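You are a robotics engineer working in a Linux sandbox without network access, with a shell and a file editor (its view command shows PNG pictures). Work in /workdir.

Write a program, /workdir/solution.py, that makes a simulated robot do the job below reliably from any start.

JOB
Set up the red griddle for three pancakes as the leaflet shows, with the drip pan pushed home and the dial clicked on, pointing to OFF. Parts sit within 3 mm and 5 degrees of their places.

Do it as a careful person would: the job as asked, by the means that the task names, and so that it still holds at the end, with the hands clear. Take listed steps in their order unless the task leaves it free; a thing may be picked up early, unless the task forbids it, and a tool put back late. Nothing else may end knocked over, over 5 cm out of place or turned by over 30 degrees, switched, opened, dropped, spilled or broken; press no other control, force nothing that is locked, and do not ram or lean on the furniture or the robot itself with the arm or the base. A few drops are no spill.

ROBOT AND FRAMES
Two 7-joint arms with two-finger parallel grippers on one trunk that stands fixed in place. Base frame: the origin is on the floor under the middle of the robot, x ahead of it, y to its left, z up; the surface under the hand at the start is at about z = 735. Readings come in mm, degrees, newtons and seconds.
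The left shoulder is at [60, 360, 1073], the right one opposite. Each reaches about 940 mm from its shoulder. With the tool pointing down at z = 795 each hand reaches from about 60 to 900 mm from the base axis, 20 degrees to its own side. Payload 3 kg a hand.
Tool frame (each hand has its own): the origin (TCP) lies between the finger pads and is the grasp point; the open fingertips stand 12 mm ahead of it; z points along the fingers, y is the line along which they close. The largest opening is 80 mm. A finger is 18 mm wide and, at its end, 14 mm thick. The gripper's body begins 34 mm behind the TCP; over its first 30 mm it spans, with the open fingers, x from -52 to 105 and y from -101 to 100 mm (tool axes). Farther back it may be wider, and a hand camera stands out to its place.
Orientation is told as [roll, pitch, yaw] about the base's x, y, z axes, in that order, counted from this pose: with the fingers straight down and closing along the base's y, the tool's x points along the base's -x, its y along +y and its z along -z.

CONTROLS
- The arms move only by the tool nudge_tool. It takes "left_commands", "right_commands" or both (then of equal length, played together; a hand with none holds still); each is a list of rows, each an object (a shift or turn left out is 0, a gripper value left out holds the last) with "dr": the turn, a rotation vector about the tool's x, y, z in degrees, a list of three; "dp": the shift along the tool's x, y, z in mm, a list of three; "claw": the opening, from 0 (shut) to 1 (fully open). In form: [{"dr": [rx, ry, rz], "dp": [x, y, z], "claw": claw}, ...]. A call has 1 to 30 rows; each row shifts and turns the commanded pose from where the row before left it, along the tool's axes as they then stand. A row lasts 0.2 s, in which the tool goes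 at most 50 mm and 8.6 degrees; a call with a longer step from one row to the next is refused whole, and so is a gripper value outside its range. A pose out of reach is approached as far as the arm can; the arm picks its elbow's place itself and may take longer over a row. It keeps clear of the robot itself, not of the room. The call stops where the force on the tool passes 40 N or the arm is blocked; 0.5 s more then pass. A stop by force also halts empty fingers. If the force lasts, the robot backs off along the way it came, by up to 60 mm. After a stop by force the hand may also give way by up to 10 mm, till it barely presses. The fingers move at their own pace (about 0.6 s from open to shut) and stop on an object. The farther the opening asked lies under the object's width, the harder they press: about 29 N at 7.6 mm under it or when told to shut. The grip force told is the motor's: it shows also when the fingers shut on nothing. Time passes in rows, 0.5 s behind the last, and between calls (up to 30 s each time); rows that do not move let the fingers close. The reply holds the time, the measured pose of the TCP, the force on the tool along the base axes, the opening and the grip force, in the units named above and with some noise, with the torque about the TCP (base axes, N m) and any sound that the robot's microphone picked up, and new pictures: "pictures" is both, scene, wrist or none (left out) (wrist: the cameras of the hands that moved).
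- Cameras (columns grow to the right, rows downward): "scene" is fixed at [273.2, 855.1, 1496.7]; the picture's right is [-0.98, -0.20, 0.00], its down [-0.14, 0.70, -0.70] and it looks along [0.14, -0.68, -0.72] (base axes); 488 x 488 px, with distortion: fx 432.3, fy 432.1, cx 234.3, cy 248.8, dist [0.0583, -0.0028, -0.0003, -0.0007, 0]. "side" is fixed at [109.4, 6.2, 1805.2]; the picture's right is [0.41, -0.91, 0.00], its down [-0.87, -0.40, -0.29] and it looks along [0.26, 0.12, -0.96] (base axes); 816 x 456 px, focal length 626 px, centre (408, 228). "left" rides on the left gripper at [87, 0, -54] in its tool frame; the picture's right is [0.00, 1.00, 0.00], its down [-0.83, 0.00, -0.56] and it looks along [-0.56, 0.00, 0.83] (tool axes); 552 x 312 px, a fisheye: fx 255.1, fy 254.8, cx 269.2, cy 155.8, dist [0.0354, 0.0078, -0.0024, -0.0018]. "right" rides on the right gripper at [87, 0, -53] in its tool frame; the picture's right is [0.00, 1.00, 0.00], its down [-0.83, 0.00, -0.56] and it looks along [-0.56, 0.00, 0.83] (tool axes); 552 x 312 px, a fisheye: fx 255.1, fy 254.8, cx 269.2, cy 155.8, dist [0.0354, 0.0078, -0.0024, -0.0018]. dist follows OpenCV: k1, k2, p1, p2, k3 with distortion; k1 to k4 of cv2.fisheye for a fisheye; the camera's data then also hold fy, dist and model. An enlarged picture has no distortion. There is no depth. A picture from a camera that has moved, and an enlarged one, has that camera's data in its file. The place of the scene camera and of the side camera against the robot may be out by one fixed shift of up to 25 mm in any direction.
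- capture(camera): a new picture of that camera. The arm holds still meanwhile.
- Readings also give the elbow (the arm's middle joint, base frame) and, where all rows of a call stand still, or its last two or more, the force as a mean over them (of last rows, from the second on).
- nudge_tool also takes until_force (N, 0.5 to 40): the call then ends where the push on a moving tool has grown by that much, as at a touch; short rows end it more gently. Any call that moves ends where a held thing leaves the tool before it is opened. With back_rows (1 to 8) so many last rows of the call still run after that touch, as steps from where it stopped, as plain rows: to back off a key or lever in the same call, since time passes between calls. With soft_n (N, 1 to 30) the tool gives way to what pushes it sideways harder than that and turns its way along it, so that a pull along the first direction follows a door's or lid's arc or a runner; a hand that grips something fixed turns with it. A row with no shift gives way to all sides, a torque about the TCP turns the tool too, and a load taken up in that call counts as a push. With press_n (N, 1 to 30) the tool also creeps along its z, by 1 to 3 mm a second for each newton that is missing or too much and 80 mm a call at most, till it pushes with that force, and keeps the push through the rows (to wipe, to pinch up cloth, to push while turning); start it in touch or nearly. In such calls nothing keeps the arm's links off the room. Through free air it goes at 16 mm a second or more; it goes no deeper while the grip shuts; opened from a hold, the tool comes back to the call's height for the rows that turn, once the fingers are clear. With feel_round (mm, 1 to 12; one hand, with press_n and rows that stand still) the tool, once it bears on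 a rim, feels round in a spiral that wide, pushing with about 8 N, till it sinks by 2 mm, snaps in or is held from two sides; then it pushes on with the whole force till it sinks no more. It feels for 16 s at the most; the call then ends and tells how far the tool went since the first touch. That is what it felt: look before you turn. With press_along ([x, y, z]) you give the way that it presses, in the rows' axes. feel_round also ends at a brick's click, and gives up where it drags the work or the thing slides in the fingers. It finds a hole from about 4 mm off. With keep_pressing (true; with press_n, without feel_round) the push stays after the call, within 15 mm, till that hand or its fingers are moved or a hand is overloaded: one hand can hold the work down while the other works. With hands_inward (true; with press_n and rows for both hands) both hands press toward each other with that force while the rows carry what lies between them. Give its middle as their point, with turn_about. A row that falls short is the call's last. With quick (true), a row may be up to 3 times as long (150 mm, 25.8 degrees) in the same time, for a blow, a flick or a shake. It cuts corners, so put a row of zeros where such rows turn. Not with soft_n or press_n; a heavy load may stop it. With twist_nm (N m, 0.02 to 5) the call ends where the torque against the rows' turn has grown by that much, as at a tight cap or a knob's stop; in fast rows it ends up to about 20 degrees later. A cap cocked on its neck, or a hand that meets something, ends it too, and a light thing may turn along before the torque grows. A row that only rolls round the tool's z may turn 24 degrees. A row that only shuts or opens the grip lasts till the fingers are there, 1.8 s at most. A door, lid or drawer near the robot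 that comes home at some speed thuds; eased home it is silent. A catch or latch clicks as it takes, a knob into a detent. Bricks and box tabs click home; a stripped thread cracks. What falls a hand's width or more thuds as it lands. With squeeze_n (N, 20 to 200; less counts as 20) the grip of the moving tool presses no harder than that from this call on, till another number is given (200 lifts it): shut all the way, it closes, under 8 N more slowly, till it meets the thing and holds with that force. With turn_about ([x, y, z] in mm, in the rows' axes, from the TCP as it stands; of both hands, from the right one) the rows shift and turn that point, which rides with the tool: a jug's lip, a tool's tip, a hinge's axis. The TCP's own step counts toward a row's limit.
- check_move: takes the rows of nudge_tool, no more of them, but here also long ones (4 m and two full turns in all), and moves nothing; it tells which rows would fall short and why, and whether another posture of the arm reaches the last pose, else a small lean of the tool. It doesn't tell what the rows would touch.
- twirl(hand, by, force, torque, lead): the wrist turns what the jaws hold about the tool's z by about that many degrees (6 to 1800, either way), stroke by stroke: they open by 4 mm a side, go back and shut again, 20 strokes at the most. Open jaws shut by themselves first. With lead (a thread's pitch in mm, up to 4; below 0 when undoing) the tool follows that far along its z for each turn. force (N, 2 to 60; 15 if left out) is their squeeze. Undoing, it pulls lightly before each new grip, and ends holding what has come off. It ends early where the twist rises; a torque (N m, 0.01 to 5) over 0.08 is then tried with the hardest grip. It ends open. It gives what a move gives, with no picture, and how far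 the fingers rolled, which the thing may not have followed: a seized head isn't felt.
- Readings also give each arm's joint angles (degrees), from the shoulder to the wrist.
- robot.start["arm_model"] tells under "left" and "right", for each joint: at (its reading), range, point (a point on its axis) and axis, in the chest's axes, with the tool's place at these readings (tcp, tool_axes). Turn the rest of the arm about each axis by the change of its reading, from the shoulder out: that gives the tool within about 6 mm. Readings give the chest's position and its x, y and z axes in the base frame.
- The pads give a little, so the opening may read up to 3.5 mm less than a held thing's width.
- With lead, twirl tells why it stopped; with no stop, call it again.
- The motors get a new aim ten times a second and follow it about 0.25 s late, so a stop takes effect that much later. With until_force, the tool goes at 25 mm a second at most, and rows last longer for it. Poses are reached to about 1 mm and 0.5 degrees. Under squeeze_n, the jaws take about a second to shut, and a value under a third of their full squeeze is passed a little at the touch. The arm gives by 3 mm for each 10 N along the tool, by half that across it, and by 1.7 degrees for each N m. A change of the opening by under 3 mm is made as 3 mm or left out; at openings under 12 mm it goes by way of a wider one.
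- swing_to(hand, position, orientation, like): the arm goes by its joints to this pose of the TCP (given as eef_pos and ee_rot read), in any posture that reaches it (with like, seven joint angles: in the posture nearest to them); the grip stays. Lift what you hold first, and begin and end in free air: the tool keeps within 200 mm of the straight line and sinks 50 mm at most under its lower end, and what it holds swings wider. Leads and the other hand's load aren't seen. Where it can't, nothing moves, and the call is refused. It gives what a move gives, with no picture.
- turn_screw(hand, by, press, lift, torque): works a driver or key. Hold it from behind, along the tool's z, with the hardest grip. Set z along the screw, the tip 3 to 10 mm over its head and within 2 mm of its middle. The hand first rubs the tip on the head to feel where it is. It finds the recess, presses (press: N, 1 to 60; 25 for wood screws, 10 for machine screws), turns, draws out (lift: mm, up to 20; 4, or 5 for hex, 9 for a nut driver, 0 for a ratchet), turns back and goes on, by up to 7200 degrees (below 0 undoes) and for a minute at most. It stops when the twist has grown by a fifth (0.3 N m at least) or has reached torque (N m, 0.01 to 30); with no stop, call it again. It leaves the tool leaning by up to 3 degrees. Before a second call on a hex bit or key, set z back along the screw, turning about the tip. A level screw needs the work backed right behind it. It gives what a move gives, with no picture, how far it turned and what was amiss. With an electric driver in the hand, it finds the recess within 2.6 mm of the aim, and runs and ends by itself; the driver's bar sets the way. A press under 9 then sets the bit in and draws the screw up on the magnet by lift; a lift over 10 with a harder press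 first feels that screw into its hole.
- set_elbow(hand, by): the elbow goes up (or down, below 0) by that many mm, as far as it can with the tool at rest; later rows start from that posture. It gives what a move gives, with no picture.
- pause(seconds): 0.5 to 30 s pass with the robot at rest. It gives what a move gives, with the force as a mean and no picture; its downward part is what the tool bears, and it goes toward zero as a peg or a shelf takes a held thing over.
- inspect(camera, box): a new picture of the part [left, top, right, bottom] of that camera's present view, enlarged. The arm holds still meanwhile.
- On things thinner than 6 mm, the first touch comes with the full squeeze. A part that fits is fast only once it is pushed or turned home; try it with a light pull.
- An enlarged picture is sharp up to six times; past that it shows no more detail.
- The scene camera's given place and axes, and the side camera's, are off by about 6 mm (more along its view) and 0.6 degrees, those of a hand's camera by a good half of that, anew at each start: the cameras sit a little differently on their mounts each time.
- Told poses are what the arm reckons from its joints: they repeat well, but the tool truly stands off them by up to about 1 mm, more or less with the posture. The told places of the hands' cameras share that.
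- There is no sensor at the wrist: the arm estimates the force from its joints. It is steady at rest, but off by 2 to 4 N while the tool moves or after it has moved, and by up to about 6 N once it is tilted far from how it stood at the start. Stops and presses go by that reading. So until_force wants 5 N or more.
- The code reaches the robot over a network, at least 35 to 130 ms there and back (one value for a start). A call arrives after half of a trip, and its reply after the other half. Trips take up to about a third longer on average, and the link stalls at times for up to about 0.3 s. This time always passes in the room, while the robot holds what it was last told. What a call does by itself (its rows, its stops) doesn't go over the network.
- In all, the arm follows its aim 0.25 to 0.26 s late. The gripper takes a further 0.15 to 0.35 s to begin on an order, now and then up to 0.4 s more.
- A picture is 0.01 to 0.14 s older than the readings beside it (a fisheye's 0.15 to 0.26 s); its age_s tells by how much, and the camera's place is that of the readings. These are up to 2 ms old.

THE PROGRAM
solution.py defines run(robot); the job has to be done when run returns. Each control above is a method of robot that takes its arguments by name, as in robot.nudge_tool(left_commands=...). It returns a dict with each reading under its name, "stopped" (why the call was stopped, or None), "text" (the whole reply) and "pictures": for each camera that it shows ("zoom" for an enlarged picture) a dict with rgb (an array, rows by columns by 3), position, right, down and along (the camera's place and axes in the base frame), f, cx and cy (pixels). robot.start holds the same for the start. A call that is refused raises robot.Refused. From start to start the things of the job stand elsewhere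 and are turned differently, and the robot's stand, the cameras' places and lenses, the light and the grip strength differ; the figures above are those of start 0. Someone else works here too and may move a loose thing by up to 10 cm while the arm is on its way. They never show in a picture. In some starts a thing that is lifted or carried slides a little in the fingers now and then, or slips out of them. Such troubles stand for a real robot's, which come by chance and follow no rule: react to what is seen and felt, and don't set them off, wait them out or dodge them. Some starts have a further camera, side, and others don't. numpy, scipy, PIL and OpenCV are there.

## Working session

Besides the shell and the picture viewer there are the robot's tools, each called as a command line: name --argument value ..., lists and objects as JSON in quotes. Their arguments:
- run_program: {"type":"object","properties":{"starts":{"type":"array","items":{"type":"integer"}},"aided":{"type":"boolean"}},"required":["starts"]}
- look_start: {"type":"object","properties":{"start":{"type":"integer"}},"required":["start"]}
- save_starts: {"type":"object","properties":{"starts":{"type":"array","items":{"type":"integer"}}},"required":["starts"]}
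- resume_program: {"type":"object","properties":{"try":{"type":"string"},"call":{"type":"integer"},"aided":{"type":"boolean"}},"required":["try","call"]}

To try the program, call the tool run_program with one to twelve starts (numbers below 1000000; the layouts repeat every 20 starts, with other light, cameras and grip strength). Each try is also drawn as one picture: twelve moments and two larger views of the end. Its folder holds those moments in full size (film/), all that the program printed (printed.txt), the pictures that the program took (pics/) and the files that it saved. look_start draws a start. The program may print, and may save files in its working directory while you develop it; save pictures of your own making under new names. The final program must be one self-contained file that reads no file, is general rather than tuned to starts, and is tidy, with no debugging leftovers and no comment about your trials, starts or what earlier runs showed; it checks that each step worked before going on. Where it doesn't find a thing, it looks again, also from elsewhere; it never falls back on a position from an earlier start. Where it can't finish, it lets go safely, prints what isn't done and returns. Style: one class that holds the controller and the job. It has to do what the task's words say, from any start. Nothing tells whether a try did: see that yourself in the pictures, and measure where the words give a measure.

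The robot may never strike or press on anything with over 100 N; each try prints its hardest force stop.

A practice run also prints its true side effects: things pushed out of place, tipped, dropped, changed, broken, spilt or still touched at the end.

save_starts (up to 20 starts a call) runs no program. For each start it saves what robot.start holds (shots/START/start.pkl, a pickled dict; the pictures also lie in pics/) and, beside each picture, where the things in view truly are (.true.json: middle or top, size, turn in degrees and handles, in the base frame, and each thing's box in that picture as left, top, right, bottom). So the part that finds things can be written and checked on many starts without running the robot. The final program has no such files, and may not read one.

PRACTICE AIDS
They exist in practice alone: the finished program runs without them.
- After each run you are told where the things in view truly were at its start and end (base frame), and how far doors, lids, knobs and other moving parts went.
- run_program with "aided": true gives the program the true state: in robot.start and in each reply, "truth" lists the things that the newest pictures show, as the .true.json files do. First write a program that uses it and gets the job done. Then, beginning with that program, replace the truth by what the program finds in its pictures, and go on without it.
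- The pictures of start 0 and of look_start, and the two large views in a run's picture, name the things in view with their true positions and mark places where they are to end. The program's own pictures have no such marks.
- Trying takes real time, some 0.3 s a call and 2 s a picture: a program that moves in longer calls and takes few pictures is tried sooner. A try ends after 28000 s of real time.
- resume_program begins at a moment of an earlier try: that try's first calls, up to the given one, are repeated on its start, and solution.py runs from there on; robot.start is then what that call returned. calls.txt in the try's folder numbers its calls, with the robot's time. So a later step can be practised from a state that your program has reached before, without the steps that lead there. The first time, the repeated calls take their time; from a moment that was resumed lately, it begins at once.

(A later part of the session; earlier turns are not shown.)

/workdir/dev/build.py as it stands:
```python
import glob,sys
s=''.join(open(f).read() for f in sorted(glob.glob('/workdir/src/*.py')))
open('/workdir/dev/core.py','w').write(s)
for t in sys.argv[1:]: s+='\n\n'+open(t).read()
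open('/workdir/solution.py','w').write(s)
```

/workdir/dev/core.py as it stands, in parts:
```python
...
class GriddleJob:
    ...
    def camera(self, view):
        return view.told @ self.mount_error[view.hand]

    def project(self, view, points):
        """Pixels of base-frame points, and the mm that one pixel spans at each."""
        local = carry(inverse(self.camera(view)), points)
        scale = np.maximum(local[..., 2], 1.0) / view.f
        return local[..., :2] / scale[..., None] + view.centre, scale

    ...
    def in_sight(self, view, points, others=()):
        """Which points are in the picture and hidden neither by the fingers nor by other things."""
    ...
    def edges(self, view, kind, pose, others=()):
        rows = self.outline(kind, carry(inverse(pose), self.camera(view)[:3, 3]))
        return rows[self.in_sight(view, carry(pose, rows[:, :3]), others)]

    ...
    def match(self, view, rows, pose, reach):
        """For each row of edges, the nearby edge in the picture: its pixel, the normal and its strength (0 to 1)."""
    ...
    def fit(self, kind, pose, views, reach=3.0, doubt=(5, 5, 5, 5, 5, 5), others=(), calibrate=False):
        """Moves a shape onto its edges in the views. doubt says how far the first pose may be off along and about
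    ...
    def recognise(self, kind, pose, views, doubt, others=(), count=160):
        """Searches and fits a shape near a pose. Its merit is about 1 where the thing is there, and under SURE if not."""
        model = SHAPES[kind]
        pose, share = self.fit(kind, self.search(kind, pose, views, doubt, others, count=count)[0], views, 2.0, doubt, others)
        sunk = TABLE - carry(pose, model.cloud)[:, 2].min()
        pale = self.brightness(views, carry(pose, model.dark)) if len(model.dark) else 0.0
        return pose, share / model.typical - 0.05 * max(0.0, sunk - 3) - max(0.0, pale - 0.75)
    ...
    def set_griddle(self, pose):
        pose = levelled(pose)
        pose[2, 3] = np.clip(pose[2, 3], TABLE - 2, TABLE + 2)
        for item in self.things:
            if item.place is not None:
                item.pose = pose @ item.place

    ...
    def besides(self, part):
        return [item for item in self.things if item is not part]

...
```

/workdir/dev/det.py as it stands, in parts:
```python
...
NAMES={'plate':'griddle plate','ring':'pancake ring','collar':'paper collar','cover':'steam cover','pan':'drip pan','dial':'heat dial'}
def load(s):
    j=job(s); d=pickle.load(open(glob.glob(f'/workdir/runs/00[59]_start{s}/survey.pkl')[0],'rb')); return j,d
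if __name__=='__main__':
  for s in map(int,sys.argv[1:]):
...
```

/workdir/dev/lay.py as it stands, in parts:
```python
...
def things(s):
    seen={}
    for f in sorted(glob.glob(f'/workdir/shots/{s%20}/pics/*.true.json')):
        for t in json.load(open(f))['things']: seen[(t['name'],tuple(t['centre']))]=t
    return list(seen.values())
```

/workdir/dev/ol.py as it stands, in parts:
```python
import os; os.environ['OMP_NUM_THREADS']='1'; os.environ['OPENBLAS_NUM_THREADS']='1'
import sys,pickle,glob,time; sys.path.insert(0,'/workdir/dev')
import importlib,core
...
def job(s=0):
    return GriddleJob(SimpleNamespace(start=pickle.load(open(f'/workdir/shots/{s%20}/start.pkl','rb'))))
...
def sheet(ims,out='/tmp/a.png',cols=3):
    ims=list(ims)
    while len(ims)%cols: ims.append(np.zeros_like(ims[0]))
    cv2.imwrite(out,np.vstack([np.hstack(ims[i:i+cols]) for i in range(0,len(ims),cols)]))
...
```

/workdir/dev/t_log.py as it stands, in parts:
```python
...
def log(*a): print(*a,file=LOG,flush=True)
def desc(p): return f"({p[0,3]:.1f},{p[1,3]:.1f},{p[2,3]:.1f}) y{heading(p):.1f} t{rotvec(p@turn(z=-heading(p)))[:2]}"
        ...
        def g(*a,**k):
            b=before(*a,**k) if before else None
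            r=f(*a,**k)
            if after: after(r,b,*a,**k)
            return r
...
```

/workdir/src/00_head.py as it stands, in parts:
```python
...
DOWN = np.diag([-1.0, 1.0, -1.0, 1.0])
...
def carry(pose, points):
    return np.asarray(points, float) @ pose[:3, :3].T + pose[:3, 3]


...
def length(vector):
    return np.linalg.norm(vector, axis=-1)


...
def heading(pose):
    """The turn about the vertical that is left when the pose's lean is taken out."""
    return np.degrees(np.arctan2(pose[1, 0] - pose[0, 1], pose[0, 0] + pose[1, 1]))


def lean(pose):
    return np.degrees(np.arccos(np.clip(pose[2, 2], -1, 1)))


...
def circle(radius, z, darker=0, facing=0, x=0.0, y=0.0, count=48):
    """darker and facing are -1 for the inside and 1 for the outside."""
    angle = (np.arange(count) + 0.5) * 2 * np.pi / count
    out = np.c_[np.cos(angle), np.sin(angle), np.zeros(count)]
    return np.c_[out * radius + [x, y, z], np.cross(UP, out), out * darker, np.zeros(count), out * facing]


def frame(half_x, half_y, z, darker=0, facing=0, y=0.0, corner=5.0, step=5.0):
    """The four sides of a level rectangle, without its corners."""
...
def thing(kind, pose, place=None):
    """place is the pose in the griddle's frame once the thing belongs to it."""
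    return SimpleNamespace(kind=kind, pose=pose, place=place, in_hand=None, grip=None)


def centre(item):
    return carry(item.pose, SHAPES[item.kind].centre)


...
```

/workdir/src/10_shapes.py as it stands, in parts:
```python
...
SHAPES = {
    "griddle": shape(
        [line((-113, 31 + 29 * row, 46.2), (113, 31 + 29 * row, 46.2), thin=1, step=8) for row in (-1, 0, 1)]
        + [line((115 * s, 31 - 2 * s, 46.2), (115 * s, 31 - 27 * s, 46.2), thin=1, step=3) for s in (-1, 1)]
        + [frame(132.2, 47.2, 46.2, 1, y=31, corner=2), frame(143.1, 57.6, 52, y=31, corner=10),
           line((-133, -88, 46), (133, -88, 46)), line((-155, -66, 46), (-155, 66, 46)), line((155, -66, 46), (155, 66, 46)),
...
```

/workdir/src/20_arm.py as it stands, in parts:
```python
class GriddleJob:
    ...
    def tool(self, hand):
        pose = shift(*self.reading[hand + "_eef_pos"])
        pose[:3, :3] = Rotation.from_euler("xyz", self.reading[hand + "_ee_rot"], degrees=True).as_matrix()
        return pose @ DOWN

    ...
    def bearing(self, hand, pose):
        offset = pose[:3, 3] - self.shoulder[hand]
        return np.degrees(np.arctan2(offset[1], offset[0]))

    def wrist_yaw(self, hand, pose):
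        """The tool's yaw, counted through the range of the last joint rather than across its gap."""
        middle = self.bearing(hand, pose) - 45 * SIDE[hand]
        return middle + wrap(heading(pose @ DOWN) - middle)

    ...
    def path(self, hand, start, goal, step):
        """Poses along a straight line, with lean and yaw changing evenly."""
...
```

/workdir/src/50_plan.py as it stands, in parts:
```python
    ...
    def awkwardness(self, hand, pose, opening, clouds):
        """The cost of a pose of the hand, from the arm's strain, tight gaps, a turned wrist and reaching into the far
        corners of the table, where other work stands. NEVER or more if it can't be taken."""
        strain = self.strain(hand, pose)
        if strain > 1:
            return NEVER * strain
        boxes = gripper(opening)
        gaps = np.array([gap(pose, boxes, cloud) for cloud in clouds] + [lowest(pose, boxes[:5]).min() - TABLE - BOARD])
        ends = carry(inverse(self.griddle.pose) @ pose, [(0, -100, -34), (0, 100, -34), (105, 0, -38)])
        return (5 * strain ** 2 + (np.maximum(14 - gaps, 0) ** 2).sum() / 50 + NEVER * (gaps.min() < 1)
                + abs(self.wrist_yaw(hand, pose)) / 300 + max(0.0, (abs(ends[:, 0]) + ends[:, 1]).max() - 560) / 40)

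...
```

```bash
cd /workdir && python3 - <<'EOF'
p='src/50_plan.py'; s=open(p).read()
s=s.replace("""                + abs(self.wrist_yaw(hand, pose)) / 300 + max""","""                + abs(self.wrist_yaw(hand, pose)) / 300 + abs(self.bearing(hand, pose)) / 150 + max""")
open(p,'w').write(s)
EOF
python3 dev/build.py dev/t_log.py
```

```text
(no output)
```

run_program --starts '[0]' --aided true

```text
start 0: the program ran to its end; ended at 619 s after 357 calls; force stops 0; side effects: none; picture: runs/010_start0/film.png
truly, at the start (base frame, mm): red griddle middle [506.0, 177.0, 765.0], turned -89.0 degrees; griddle plate middle [445.0, 555.0, 758.0], turned 0.0 degrees; pancake ring middle [344.0, 291.0, 755.0], turned -49.0 degrees; paper collar middle [362.0, 53.0, 761.0], turned -3.0 degrees; steam cover middle [268.0, -147.0, 786.0], turned 104.0 degrees; pancake ring middle [393.0, 418.0, 763.0], turned -115.0 degrees; paper collar middle [486.0, -133.0, 769.0], turned 116.0 degrees; steam cover middle [440.0, -288.0, 786.0], turned -164.0 degrees; pancake ring middle [575.0, 421.0, 763.0], turned -90.0 degrees; paper collar middle [605.0, -96.0, 769.0], turned -15.0 degrees; steam cover middle [607.0, -190.0, 788.0], turned 174.0 degrees; drip pan middle [388.0, -47.0, 754.0], turned -90.0 degrees; heat dial middle [388.0, -143.0, 752.0], turned -29.0 degrees; leaflet middle [755.0, 185.0, 868.0], turned -94.0 degrees; white prep board middle [445.0, -143.0, 739.0], turned -90.0 degrees; beater whisk middle [685.0, -361.0, 819.0], turned -90.0 degrees
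truly, at the end (base frame, mm): red griddle middle [506.0, 177.0, 765.0], turned -89.0 degrees; griddle plate middle [536.0, 178.0, 796.0], turned -90.0 degrees; pancake ring middle [532.0, 178.0, 806.0], turned -20.0 degrees; paper collar middle [532.0, 265.0, 812.0], turned 6.0 degrees; steam cover middle [531.0, 263.0, 831.0], turned 107.0 degrees; pancake ring middle [531.0, 265.0, 806.0], turned -39.0 degrees; paper collar middle [532.0, 178.0, 812.0], turned 69.0 degrees; steam cover middle [339.0, 69.0, 780.0], turned 153.0 degrees; pancake ring middle [531.0, 91.0, 806.0], turned -124.0 degrees; paper collar middle [531.0, 91.0, 812.0], turned 36.0 degrees; steam cover middle [531.0, 178.0, 831.0], turned 171.0 degrees; drip pan middle [388.0, -47.0, 754.0], turned -90.0 degrees; heat dial middle [388.0, -143.0, 752.0], turned -29.0 degrees; beater jar middle [585.0, -545.0, 791.0], turned -90.0 degrees; white prep board middle [445.0, 493.0, 739.0], turned -90.0 degrees; brass pinion middle [553.0, -655.0, 743.0], turned -90.0 degrees
Stopped: the cover could not be put in its place. Not done: cover, pan, dial.
```

```bash
cd /workdir && cut -c1-170 runs/010_start0/log.txt | sed -n 3,125p
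```

```text
  detect: [('ring', '(-243.4,-109.7,7.2) y89.6 t[0.7 0.8]'), ('plate', '(-379.5,-56.3,7.2) y88.9 t[ 0.2 -0.4]'), ('collar', '(309.6,-23.7,7.9) y90.4 t[0.2 0.3]'), ('ring'
== plate 0 call 44 t69.2
  plan call 44 left cost 1.9 at (-379.5,-56.3,7.2) y88.9 t[ 0.2 -0.4] grip 0 yaw -0 spot False
   confirm v21 True [1.08] d (-0.4,0.6,0.3) y0.0 t[0.3 0.2] z7.3 lean 0.0
   confirm v22 True [1.14] d (-0.0,-0.0,0.4) y-0.0 t[-0.  0.] z7.7 lean 0.0
  take -> True w4.5 F[ 1.6 -0.3  2.8] J[-14, 25, -14, 143, 23, 15, -50]
   held v23 True [1.10] d (-0.7,1.0,-0.4) y-0.8 t[-0.2  0.1]
   base v24 True [1.08] d (-0.9,0.1,-0.4) y-0.5 t[0. 0.] z-0.5
   held v25 True [0.95] d (-0.2,0.8,0.4) y0.0 t[-1.5 -0.2]
  push -> True off [-1.   0.1 -0.1] 1.6 w4.5 F[ 2.8  0.2 -3.2] J[16, 27, 3, 126, -4, 27, -68] yaw -90 strain 0.00
   confirm v26 True [0.95] d (0.1,-0.1,-0.6) y0.3 t[-1.9  0. ] z44.9 lean 3.5
  check -> True off [-0.8 -0.1 -0.8] 3.5
== ring 86 call 60 t105.4
  plan call 60 left cost 0.3 at (-242.7,70.8,7.1) y89.3 t[1.6 1.4] grip 0 yaw 29 spot False
   confirm v27 True [1.42] d (-0.9,1.9,0.5) y4.7 t[-1.4  1.6] z7.2 lean 0.0
   confirm v28 True [1.27] d (-0.2,-0.1,0.7) y1.3 t[-0.  0.] z7.9 lean 0.0
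  take -> True w61.1 F[2.7 0.  0.4] J[6, 28, -12, 132, 14, 22, 19]
   held v29 True [1.33] d (-0.2,0.1,-0.3) y-0.8 t[-0.2  0.1]
   base v30 True [0.78] d (-0.1,-0.6,0.2) y0.2 t[0. 0.] z-0.3
   held v31 True [1.42] d (-0.5,-0.3,0.3) y-0.8 t[-0.2  0.4]
  push -> True off [-0.2 -0.3 -0.1] 0.1 w61.1 F[3.1 1.1 3.5] J[32, 23, -2, 129, 2, 28, 30] yaw 1 strain 0.00
   confirm v32 True [1.45] d (0.1,-0.1,-0.4) y-0.2 t[ 0.1 -0.1] z50.3 lean 0.0
  check -> True off [-0.1 -0.2 -0.5] 0.0
== ring 0 call 75 t128.7
  plan call 75 right cost 1.6 at (-114.9,-161.5,-1.2) y88.5 t[-0.1 -0.2] grip 0 yaw -1 spot False
   confirm v33 True [1.32] d (2.2,-1.4,1.7) y4.9 t[ 0.2 -0.1] z0.2 lean 0.0
   confirm v34 True [1.32] d (-0.8,0.2,-0.6) y0.7 t[-0. -0.] z-0.4 lean 0.0
  take -> True w61.1 F[-0.1  0.9 -1.9] J[41, 58, 33, 83, -37, 49, 81]
   held v35 True [1.34] d (0.1,-0.5,0.8) y-2.1 t[-0.2 -0. ]
   base v36 True [0.77] d (0.8,0.7,-0.1) y0.6 t[0. 0.] z-0.4
   held v37 True [1.23] d (-0.4,-0.3,-0.0) y0.7 t[-0.   0.4]
  push -> True off [-0.2 -0.3  0.3] 0.1 w61.1 F[0.  2.1 0.5] J[20, 55, 38, 83, -38, 54, 35] yaw 34 strain 0.00
   confirm v38 True [1.24] d (0.5,-0.2,-0.5) y-0.4 t[-0.  -0.1] z50.6 lean 0.0
  check -> True off [-0.3  0.3 -0.2] 0.0
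== ring -86 call 91 t157.2
  plan call 91 left cost 1.8 at (-243.6,-108.7,7.5) y89.3 t[0.7 0.8] grip 2 yaw -75 spot False
   confirm v39 True [1.19] d (0.2,-0.4,0.0) y0.2 t[-0.8  0.7] z7.0 lean 0.0
   confirm v40 True [1.39] d (0.1,0.3,0.7) y0.1 t[ 0. -0.] z7.8 lean 0.1
  take -> True w2.6 F[2.  2.3 0.1] J[26, 17, -27, 157, 42, 11, -115]
   held v41 True [1.19] d (2.1,-0.9,-0.3) y-1.1 t[ 0.2 -0. ]
   base v42 True [0.55 0.64] d (-2.8,-2.1,-0.2) y-2.1 t[0. 0.] z-0.7
   ! call 103 t181.4 nudge_tool stopped=stopped in row 8 (left hand): the force on the tool changed by as much as was asked; the commanded pose now lies on the row's line
   held v43 True [1.34] d (-0.0,-0.3,0.2) y-0.2 t[0.2 0.4]
  push -> True off [-0.   0.1 -0.2] 0.5 w2.6 F[ 3.2 -0.9  1.4] J[49, 20, -37, 141, 30, 26, -14] yaw 0 strain 0.00
   confirm v44 True [1.29] d (0.4,0.3,0.2) y0.1 t[-0.  -0.5] z50.5 lean 0.0
  check -> True off [-0.5 -0.1 -0. ] 0.0
== collar -86 call 107 t184.4
  plan call 107 left cost 1.4 at (130.5,-140.1,-0.8) y88.2 t[ 0.6 -1. ] grip 1 yaw -3 spot False
   confirm v45 True [1.05] d (1.2,1.6,0.1) y-3.4 t[1.  0.7] z-1.4 lean 0.0
   confirm v46 True [1.02] d (-0.4,0.1,1.3) y-1.5 t[0. 0.] z-0.1 lean 0.1
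  take -> True w1.9 F[3.6 1.6 2.7] J[68, 17, -20, 151, 25, 14, 16]
   held v47 True [1.15] d (0.2,1.9,-0.5) y-1.5 t[-0.1  0.2]
   base v48 True [1.36] d (-0.3,-0.1,0.2) y-0.0 t[0. 0.] z-0.5
   held v49 True [1.14] d (-0.3,-0.6,0.0) y-0.1 t[-0.1  0.1]
  push -> True off [-1.   0.5  0.3] 0.2 w1.9 F[1.3 1.6 1.8] J[54, 18, -42, 141, 26, 28, -9] yaw 1 strain 0.00
   confirm v50 True [1.12] d (0.6,-0.1,-0.6) y1.5 t[-0.2 -0. ] z50.5 lean 0.0
  check -> True off [-0.9  1.1 -0.3] 0.0
== collar 0 call 122 t208.5
  plan call 122 left cost 1.7 at (313.5,-11.5,8.3) y92.2 t[0.2 0.3] grip 1 yaw 1 spot False
   confirm v51 True [1.17] d (0.6,1.1,-0.6) y-3.1 t[-0.3  0.3] z7.3 lean 0.1
   confirm v52 True [1.18] d (-0.0,-0.0,0.1) y2.0 t[0. 0.] z7.4 lean 0.1
  take -> True w2.2 F[2.4 1.2 1.6] J[73, 42, -26, 107, 28, 38, 29]
   held v53 True [1.18] d (0.4,1.5,0.2) y1.3 t[-0.2  0.4]
   base v54 True [1.38] d (0.5,3.2,0.4) y-0.0 t[0. 0.] z-0.0
   held v55 True [1.18] d (0.3,-0.7,0.0) y-1.0 t[-0.3 -0.3]
  push -> True off [1.1 0.1 0.6] 0.6 w1.9 F[ 1.1  1.4 -0.3] J[51, 21, -31, 133, 22, 30, -45] yaw -47 strain 0.00
   confirm v56 True [1.17] d (-0.4,0.6,-1.3) y0.5 t[0.3 0.5] z50.5 lean 0.0
  check -> True off [ 0.4  0.3 -0.7] 0.0
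== collar 86 call 137 t233.2
  plan call 137 right cost 1.7 at (273.4,103.5,7.7) y89.9 t[ 0.9 -0.3] grip 0 yaw -46 spot False
   confirm v57 True [1.12] d (-0.2,-0.6,-0.5) y-2.5 t[0.2 0.8] z7.2 lean 0.0
   confirm v58 True [1.11] d (0.0,0.1,0.0) y-2.8 t[-0. -0.] z7.2 lean 0.0
  take -> True w1.9 F[-1.2  1.8 -1. ] J[-7, 36, 31, 119, -33, 33, 99]
   held v59 True [1.17] d (-0.8,-0.5,0.9) y-0.6 t[ 0.4 -0.3]
   base v60 True [1.31] d (2.6,0.2,-0.1) y0.0 t[0. 0.] z-0.2
   held v61 True [1.15] d (0.2,0.3,-0.2) y-1.0 t[ 0.  -0.2]
  push -> True off [-0.1 -0.5  0.2] 0.2 w1.9 F[ 0.5  1.5 -0.9] J[2, 43, 43, 106, -39, 47, 66] yaw -0 strain 0.00
   confirm v62 True [1.14] d (-0.1,0.1,-0.6) y-0.9 t[-0.2  0.1] z50.6 lean 0.0
  check -> True off [-0.1 -0.6 -0.4] 0.0
== cover -86 call 153 t262.8
  plan call 153 left cost 0.5 at (328.3,-226.0,7.4) y89.7 t[9.7 1.3] grip 0 yaw -1 spot False
   confirm v63 True [1.21] d (4.5,0.8,-1.4) y2.4 t[-0.8 -2.8] z6.6 lean 12.5
   confirm v64 True [1.16] d (-1.2,-0.2,0.5) y-3.5 t[-0.1  0.9] z6.8 lean 11.6
  take -> True w21.1 F[1.4 1.8 1.2] J[56, 24, 13, 129, -36, 28, 97]
   held v65 True [1.04] d (-1.9,0.6,0.5) y-0.7 t[0.2 0.8]
   base v66 True [0.73] d (-1.9,-2.5,-0.4) y0.7 t[0. 0.] z-0.6
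   held v67 True [1.05] d (-0.4,0.0,-0.0) y2.9 t[-0.5  0.2]
  push -> True off [ 0.8 -0.8  0.4] 0.9 w21.1 F[2.1 2.5 1.8] J[21, 9, -9, 142, 3, 27, 9] yaw 0 strain 0.00
   confirm v68 True [1.32] d (-0.0,0.5,-0.2) y-0.2 t[ 0.8 -0.2] z50.8 lean 0.0
  check -> True off [ 0.3 -0.9  0.2] 0.0
== cover 0 call 169 t296.1
  plan call 169 right cost 0.5 at (367.3,105.8,8.9) y93.3 t[0.6 0.4] grip 0 yaw -12 spot False
   confirm v69 True [1.20] d (-1.2,-0.8,0.7) y8.3 t[-0.3  0.6] z8.9 lean 0.0
   confirm v70 True [1.16] d (2.1,-1.0,-0.8) y0.1 t[-0.  0.] z8.0 lean 0.0
  take -> True w21.4 F[ 0.6  2.7 -1.6] J[-19, 32, 35, 121, -32, 36, 43]
   held v71 True [1.09] d (-3.0,0.1,-0.1) y-1.0 t[0.3 0.8]
   base v72 False [0.56 0.58] d (0.0,0.0,0.0) y0.0 t[0. 0.] z-0.6
  >> put_aside call 179
   held v73 True [1.12] d (1.6,-0.2,0.7) y3.7 t[-0.2 -1.9]
   ! call 182 t323.0 nudge_tool stopped=stopped in row 10 (right hand): the force on the tool changed by as much as was asked; the commanded pose now lies on the row's li
  plan call 184 left cost 0.5 at (110.0,-165.5,1.8) y105.0 t[-0.1 -0.1] grip 0 yaw -1 spot False
   confirm v74 True [1.22] d (-0.4,1.8,-1.9) y-0.5 t[ 0.  -0.1] z-0.7 lean 0.0
   confirm v75 True [1.16] d (3.3,-0.9,-1.4) y-1.9 t[ 0.  -0.1] z-2.0 lean 0.0
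  take -> True w21.4 F[3.2 3.3 0.3] J[29, 9, 15, 155, -9, 16, 49]
   held v76 True [1.12] d (-2.9,1.1,1.1) y2.0 t[0.  1.1]
   base v77 False [0.53 0.53] d (0.0,0.0,0.0) y0.0 t[0. 0.] z-0.6
  >> put_aside call 194
   held v78 True [1.20] d (0.9,-0.7,0.5) y2.5 t[-1.1 -1.5]
   ! call 197 t353.4 nudge_tool stopped=stopped in row 10 (left hand): the force on the tool changed by as much as was asked; the commanded pose now lies on the row's lin
  plan call 199 left cost 0.5 at (108.8,-163.9,1.4) y104.9 t[0.5 0.1] grip 0 yaw -1 spot False
   confirm v79 True [1.24] d (-1.6,0.8,-2.1) y-0.5 t[-0.   0.5] z-1.3 lean 0.0
   confirm v80 True [1.22] d (1.4,-0.3,0.7) y1.8 t[ 0.1 -0. ] z-0.6 lean 0.1
  take -> True w21.1 F[0.8 0.3 2. ] J[25, 10, 18, 155, -11, 17, 55]
   held v81 True [1.03] d (-0.3,1.0,-0.1) y-2.1 t[0.3 0.5]
   base v82 True [0.76] d (-0.3,0.1,0.7) y-0.1 t[0. 0.] z0.1
   held v83 True [1.06] d (0.1,0.6,0.5) y-0.2 t[ 0.4 -0.4]
  push -> True off [-1.2 -0.4  0.1] 0.5 w21.1 F[2.9 1.6 0.5] J[13, 12, 8, 137, -4, 31, 26] yaw 2 strain 0.00
   confirm v84 True [1.32] d (1.4,-1.3,-2.2) y-0.5 t[-0.4  0.3] z49.2 lean 0.0
  check -> True off [-0.3  1.3 -2.1] 0.0
== cover 86 call 214 t379.9
  plan call 214 right cost 0.9 at (462.8,-59.8,5.6) y90.7 t[0.1 8.4] grip 0 yaw 0 spot False
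   confirm v85 True [1.15] d (-0.6,1.4,-0.6) y-0.6 t[1.  0.6] z5.3 lean 9.4
   confirm v86 True [1.18] d (1.7,1.3,0.4) y-0.4 t[ 0.7 -1.3] z5.9 lean 10.1
```

```bash
cd /workdir && cat > dev/vw.py <<'EOF'
import sys; sys.path.insert(0,'/workdir/dev')
from ol import *
def loadrun(r):
    f=glob.glob(f'/workdir/runs/{r}*/views.pkl')[0]; s=int(f.split('start')[1].split('/')[0].split('_')[0]); return job(s),pickle.load(open(f,'rb'))
def restore(j,v):
    j.mount_error[v.hand]=v.me; j.things=[thing(*t) for t in v.things]; j.griddle=j.things[0] if j.things else None
def overlay(j,v,size=None,kinds=None):
    restore(j,v); im=(255*(v.rgb[...,::-1]/255.)**0.7).astype(np.uint8).copy()
    for n,t in enumerate(j.things):
        if kinds and t.kind not in kinds: continue
        rows=j.edges(v,t.kind,t.pose,j.besides(t))
        if len(rows):
            for u in j.project(v,carry(t.pose,rows[:,:3]))[0]: cv2.circle(im,tuple(np.round(u*16).astype(int).tolist()),14,{'griddle':(255,255,0),'plate':(0,255,0),'ring':(255,0,255),'collar':(0,255,255)}.get(t.kind,(0,0,255)),-1,cv2.LINE_AA,4)
    im=im[::-1,::-1].copy()
    return cv2.resize(im,(size,size),interpolation=cv2.INTER_AREA) if size else im
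if __name__=='__main__':
    j,V=loadrun(sys.argv[1]); I=list(map(int,sys.argv[2:])); n=len(I)
    sheet([overlay(j,V[i],None if n<=4 else 400) for i in I],cols=min(n,2) if n<=4 else 3)
EOF
python3 dev/vw.py 010 26 30 42 72
```

```text
(no output)
```

View /tmp/a.png

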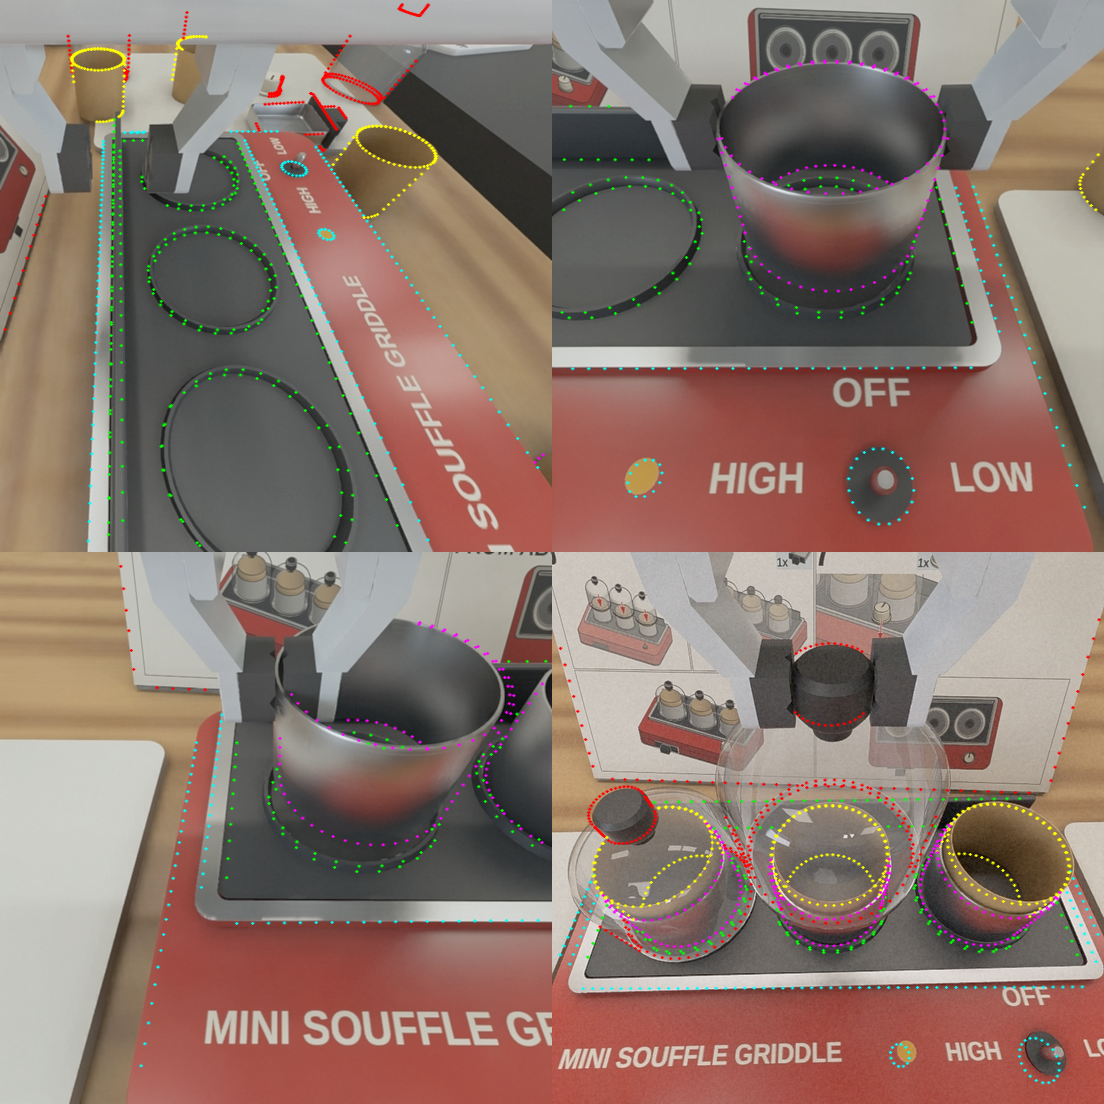

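```bash
cd /workdir && head -2 runs/010_start0/log.txt; cat > dev/err.py <<'EOF'
import sys; sys.path.insert(0,'/workdir/dev')
from vw import *
from det import NAMES
j,V=loadrun(sys.argv[1])
for i in map(int,sys.argv[3:]):
    v=V[i]; restore(j,v); kind=sys.argv[2]
    part=min((t for t in j.things if t.kind==kind),key=lambda t:length(centre(t)[:2]-v.tool[:2,3]))
    d=(1.5,1.5,1.5,2,2,.01)
    p,m=j.recognise(kind,part.pose,[v],d,j.besides(part)); p,sh=j.fit(kind,p,[v],1.5,(3,3,3,3,3,.01),j.besides(part))
    T=min((t for t in v.truth if t['name']==NAMES[kind]),key=lambda t:length(np.array(t['centre'])-centre(part)))
    c=carry(p,SHAPES[kind].centre); e=(c-T['centre'])
    print(i,v.hand[0],v.held,f'merit {m:.2f} lean {lean(p):.1f}/{T["tilt"]}','err tool',e@v.tool[:3,:3],'cam',e@j.camera(v)[:3,:3],'dist',round(length(j.camera(v)[:3,3]-c)),f'yaw {heading(v.tool@DOWN):.0f}')
EOF
python3 dev/err.py 010 cover 63 64 65 67 68 69 70 71 73 74 75 76 79 80 81 83 84;python3 dev/err.py 010 ring 27 28 29 31 32 33 34 35 37 38 39 40 41 43 44; python3 dev/err.py 010 collar 45 46 47 49 50 57 58 59 61 62
```

```text
mount left (505.6,177.0,734.7) y-89.8 t[0. 0.] [ 1.4 -0.7 -3.3] [-0.  -0.1  0.2]
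mount right (505.9,176.4,734.9) y-89.3 t[-0.  0.] [-0.2  1.5 -0.3] [-0.3  0.5  0.5]
63 l None merit 1.21 lean 11.1/11 err tool [-0.64  0.41  1.35] cam [ 0.42 -0.24  1.47] dist 238 yaw -2
64 l None merit 1.20 lean 11.3/11 err tool [-1.36  0.42  0.8 ] cam [0.42 0.67 1.42] dist 151 yaw 1
65 l cover merit 1.02 lean 1.2/1 err tool [-0.06  0.69 -0.25] cam [ 0.69  0.19 -0.17] dist 130 yaw -1
67 l cover merit 1.11 lean 0.9/1 err tool [ 0.35  1.24 -0.02] cam [ 1.24 -0.29 -0.22] dist 130 yaw 0
68 l None merit 1.34 lean 1.6/0 err tool [-0.04  0.85  1.64] cam [ 0.85 -0.9   1.38] dist 175 yaw 0
69 r None merit 1.17 lean 0.7/0 err tool [ 0.17 -0.34  0.24] cam [-0.34 -0.27  0.1 ] dist 241 yaw -12
70 r None merit 1.17 lean 0.9/0 err tool [-1.03 -1.07  0.97] cam [-1.08  0.31  1.37] dist 154 yaw -4
71 r cover merit 1.10 lean 0.9/0 err tool [ 0.38 -1.22 -0.05] cam [-1.22 -0.27 -0.27] dist 127 yaw -0
73 r cover merit 1.14 lean 1.9/1 err tool [ 0.32 -1.45 -0.54] cam [-1.44  0.06 -0.63] dist 126 yaw 0
74 l None merit 1.20 lean 1.4/0 err tool [0.63 0.34 1.15] cam [ 0.34 -1.17  0.6 ] dist 246 yaw -1
75 l None merit 1.10 lean 1.3/0 err tool [ 0.73  0.73 -0.36] cam [ 0.73 -0.4  -0.71] dist 156 yaw -1
76 l cover merit 1.14 lean 0.7/0 err tool [0.05 0.37 0.38] cam [ 0.37 -0.26  0.29] dist 129 yaw -1
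79 l None merit 1.20 lean 1.5/0 err tool [0.06 0.35 1.39] cam [ 0.35 -0.84  1.11] dist 245 yaw -1
80 l None merit 1.20 lean 0.7/0 err tool [-2.16  0.4   1.68] cam [0.41 0.84 2.61] dist 158 yaw -1
81 l cover merit 1.06 lean 0.3/0 err tool [0.27 0.55 0.78] cam [ 0.54 -0.67  0.49] dist 130 yaw -0
83 l cover merit 1.21 lean 1.1/0 err tool [ 0.58  0.98 -0.51] cam [ 0.98 -0.2  -0.75] dist 129 yaw 2
84 l None merit 1.41 lean 0.9/0 err tool [-1.13  1.42  1.77] cam [ 1.42 -0.07  2.09] dist 177 yaw 2
27 l None merit 1.43 lean 0.1/0 err tool [-0.54  0.95  0.85] cam [ 0.95 -0.03  1.01] dist 222 yaw 30
28 l None merit 1.29 lean 0.1/0 err tool [-0.54  0.9   0.12] cam [0.9  0.37 0.4 ] dist 137 yaw 34
29 l ring merit 1.32 lean 0.5/1 err tool [-0.46  0.29  0.87] cam [ 0.29 -0.11  0.97] dist 116 yaw 0
31 l ring merit 1.41 lean 0.2/0 err tool [-0.72  0.78  0.22] cam [0.79 0.47 0.59] dist 116 yaw 1
32 l None merit 1.46 lean 0.1/0 err tool [-0.69  0.68  0.6 ] cam [0.68 0.23 0.89] dist 156 yaw 1
33 r None merit 1.33 lean 0.1/0 err tool [-1.28 -1.19 -0.14] cam [-1.18  1.15  0.6 ] dist 221 yaw -1
34 r None merit 1.32 lean 0.1/0 err tool [-0.33 -1.05  0.44] cam [-1.05  0.03  0.54] dist 133 yaw 4
35 r ring merit 1.32 lean 0.4/0 err tool [ 0.32 -0.61  0.4 ] cam [-0.62 -0.48  0.15] dist 111 yaw 30
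37 r ring merit 1.24 lean 0.1/0 err tool [ 0.93 -1.34 -0.  ] cam [-1.34 -0.75 -0.54] dist 111 yaw 34
38 r None merit 1.24 lean 0.1/0 err tool [ 0.09 -0.7   0.38] cam [-0.71 -0.29  0.26] dist 152 yaw 34
39 l None merit 1.19 lean 0.1/0 err tool [-0.08  0.41  0.93] cam [ 0.41 -0.46  0.81] dist 229 yaw -75
40 l None merit 1.39 lean 0.3/0 err tool [0.62 0.84 0.08] cam [ 0.84 -0.57 -0.29] dist 142 yaw -75
41 l ring merit 1.17 lean 0.6/1 err tool [-0.47  0.44  0.24] cam [0.45 0.25 0.46] dist 122 yaw 1
43 l ring merit 1.32 lean 0.5/0 err tool [-0.84 -0.03  0.74] cam [-0.02  0.28  1.08] dist 123 yaw 0
44 l None merit 1.31 lean 0.1/0 err tool [-0.48  0.36  0.49] cam [0.36 0.12 0.68] dist 162 yaw 0
45 l None merit 1.04 lean 0.1/0 err tool [-0.29  0.4   1.23] cam [ 0.4  -0.45  1.18] dist 233 yaw -3
46 l None merit 1.01 lean 0.2/0 err tool [-0.18  0.36  0.18] cam [0.36 0.04 0.25] dist 147 yaw -6
47 l collar merit 1.16 lean 0.4/0 err tool [-0.17  1.24  0.3 ] cam [ 1.24 -0.03  0.34] dist 127 yaw -1
49 l collar merit 1.14 lean 0.2/0 err tool [-0.01  1.12 -0.09] cam [ 1.12  0.06 -0.07] dist 127 yaw 1
50 l None merit 1.12 lean 0.1/0 err tool [-0.56  1.05  0.49] cam [1.05 0.19 0.71] dist 170 yaw 1
57 r None merit 1.11 lean 0.1/0 err tool [-0.36 -0.89  0.86] cam [-0.9  -0.18  0.91] dist 230 yaw -46
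58 r None merit 1.13 lean 0.1/0 err tool [ 0.01 -0.77  0.32] cam [-0.77 -0.18  0.25] dist 144 yaw -49
59 r collar merit 1.17 lean 0.6/1 err tool [ 0.22 -1.33 -0.04] cam [-1.33 -0.15 -0.17] dist 121 yaw -1
61 r collar merit 1.15 lean 0.2/0 err tool [ 0.16 -1.07  0.69] cam [-1.08 -0.51  0.46] dist 122 yaw -0
62 r None merit 1.16 lean 0.1/0 err tool [ 0.28 -0.91  0.32] cam [-0.92 -0.4   0.1 ] dist 165 yaw -0
```

```bash
cd /workdir && cat > /tmp/c.py <<'EOF'
import sys; sys.path.insert(0,'/workdir/dev')
from vw import *
j,V=loadrun('010'); ims=[]
for i in (30,42,36,72):
    v=V[i]; restore(j,v); g=j.griddle; held=[t for t in j.things if t.kind==v.held and t.place is None]
    p,m=j.recognise('griddle',g.pose,[v],(2.5,2.5,.8,.1,.1,.4),j.besides(g)); print(i,round(m,2),desc(p)); j.set_griddle(p)
    v.things=[(t.kind,t.pose,t.place) for t in j.things]; im=overlay(j,v,kinds=('griddle','plate'))
    ims.append(cv2.resize(im[230:506],None,fx=2,fy=2,interpolation=cv2.INTER_CUBIC))
sheet(ims[:2]+ims[3:],cols=1)
EOF
python3 /tmp/c.py
```

```text
30 1.23 (506.4,178.0,734.6) yaw -89.8 lean 0.0
42 1.24 (505.2,178.2,734.3) yaw -89.7 lean 0.0
36 1.22 (505.5,176.4,734.8) yaw -89.2 lean 0.0
72 1.17 (505.4,176.1,734.9) yaw -89.3 lean 0.0
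```

View /tmp/a.png

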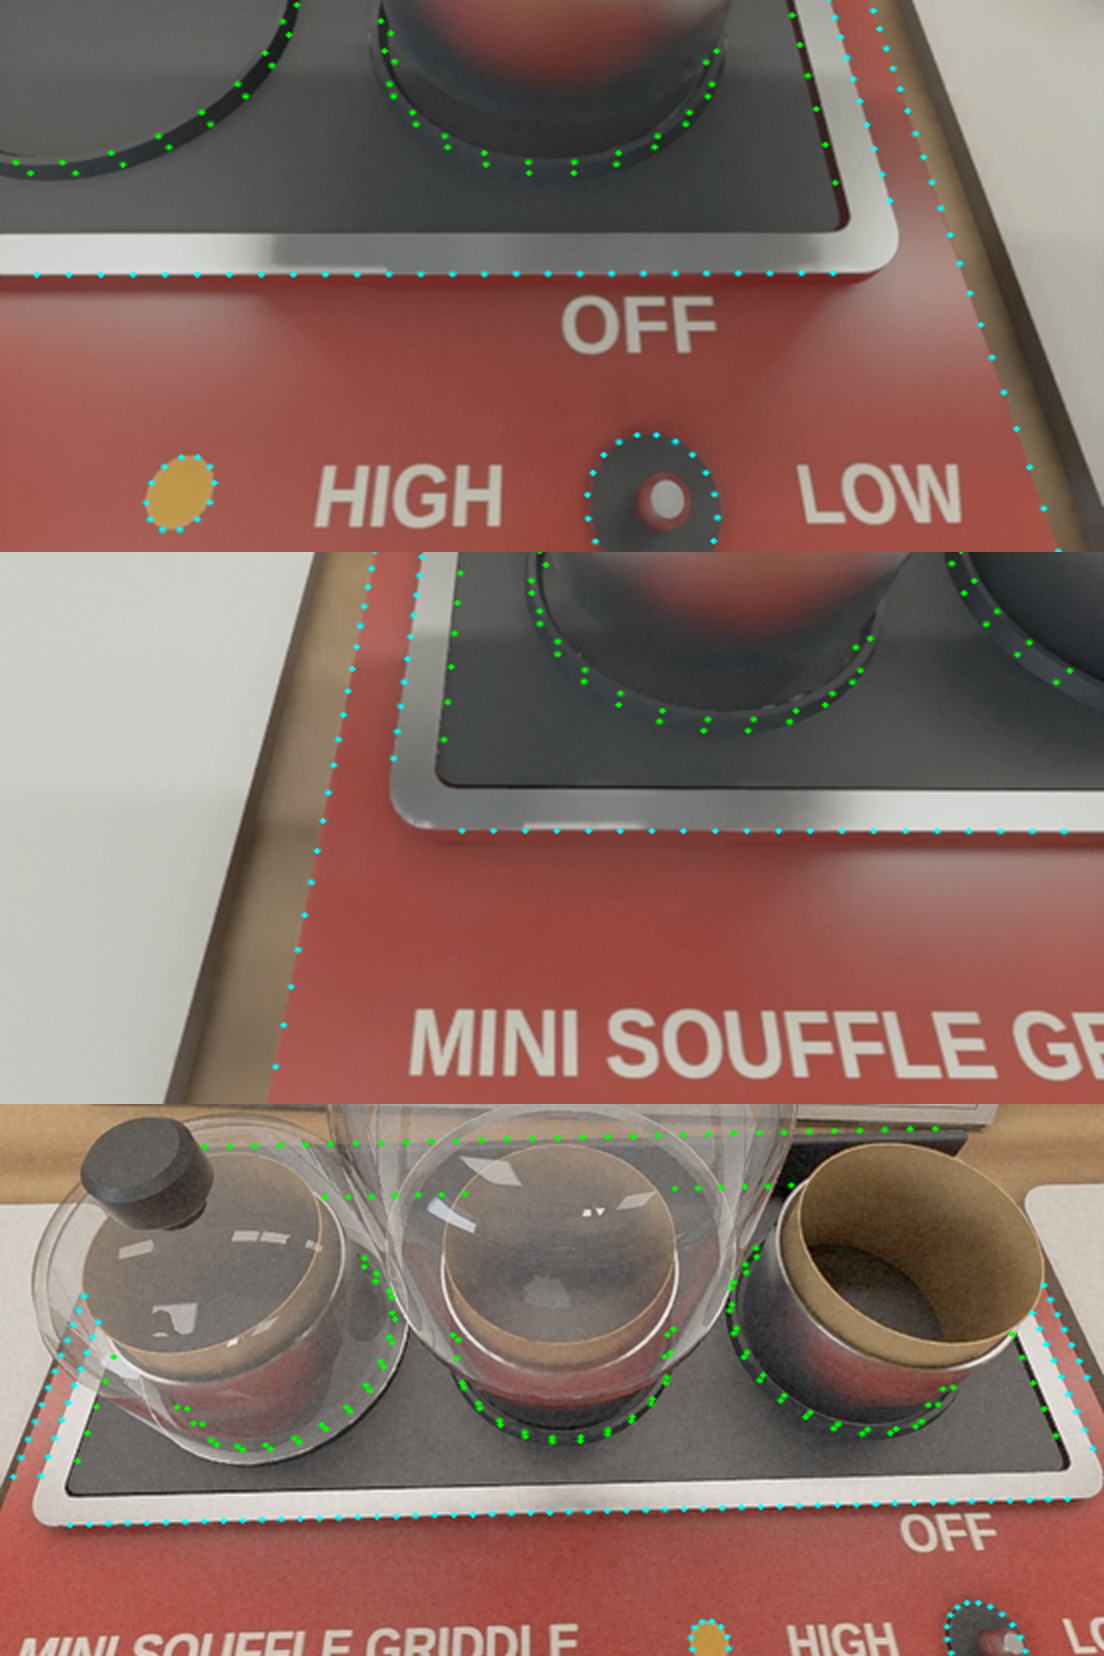

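```bash
cd /workdir && cat > /tmp/c.py <<'EOF'
import sys; sys.path.insert(0,'/workdir/dev')
from vw import *
j,V=loadrun('010'); E=SHAPES['griddle'].edges; B=SHAPES['griddle'].boxes
for hx,hy in ((135.4,50.4),(135.7,50.7),(136,51),(136.3,51.3)):
    o=[]
    for i in (24,30,42,36,48,54,60,66,72,77):
        v=V[i]; restore(j,v); g=j.griddle
        p,m=j.recognise('griddle',g.pose,[v],(2.5,2.5,.8,.1,.1,.4),j.besides(g))
        rows=frame(hx,hy,52,-1,y=31,corner=5); rows=rows[j.in_sight(v,carry(p,rows[:,:3]),j.besides(g))]
        goal,n,st=j.match(v,rows,p,1.5); u,sc=j.project(v,carry(p,rows[:,:3])); out=j.project(v,carry(p,rows[:,:3]-rows[:,6:9]))[0]-u
        e=((goal-u)*n).sum(1)/(out*n).sum(1); isx=abs(rows[:,6])>0
        o.append((np.median(e[isx&(st>.5)]) if (isx&(st>.5)).any() else np.nan,np.median(e[~isx&(st>.5)]),m))
    print(hx,hy,np.array(o).T.round(2))
    break
EOF
python3 /tmp/c.py
```

```text
135.4 50.4 [[ nan 0.35 0.41 0.17 0.5  0.49 0.37 0.47 0.42 0.35]
 [0.53 0.3  0.42 0.43 0.3  0.32 0.45 0.34 0.45 0.33]
 [1.12 1.23 1.24 1.19 1.22 1.24 1.15 1.05 1.17 1.18]]
```

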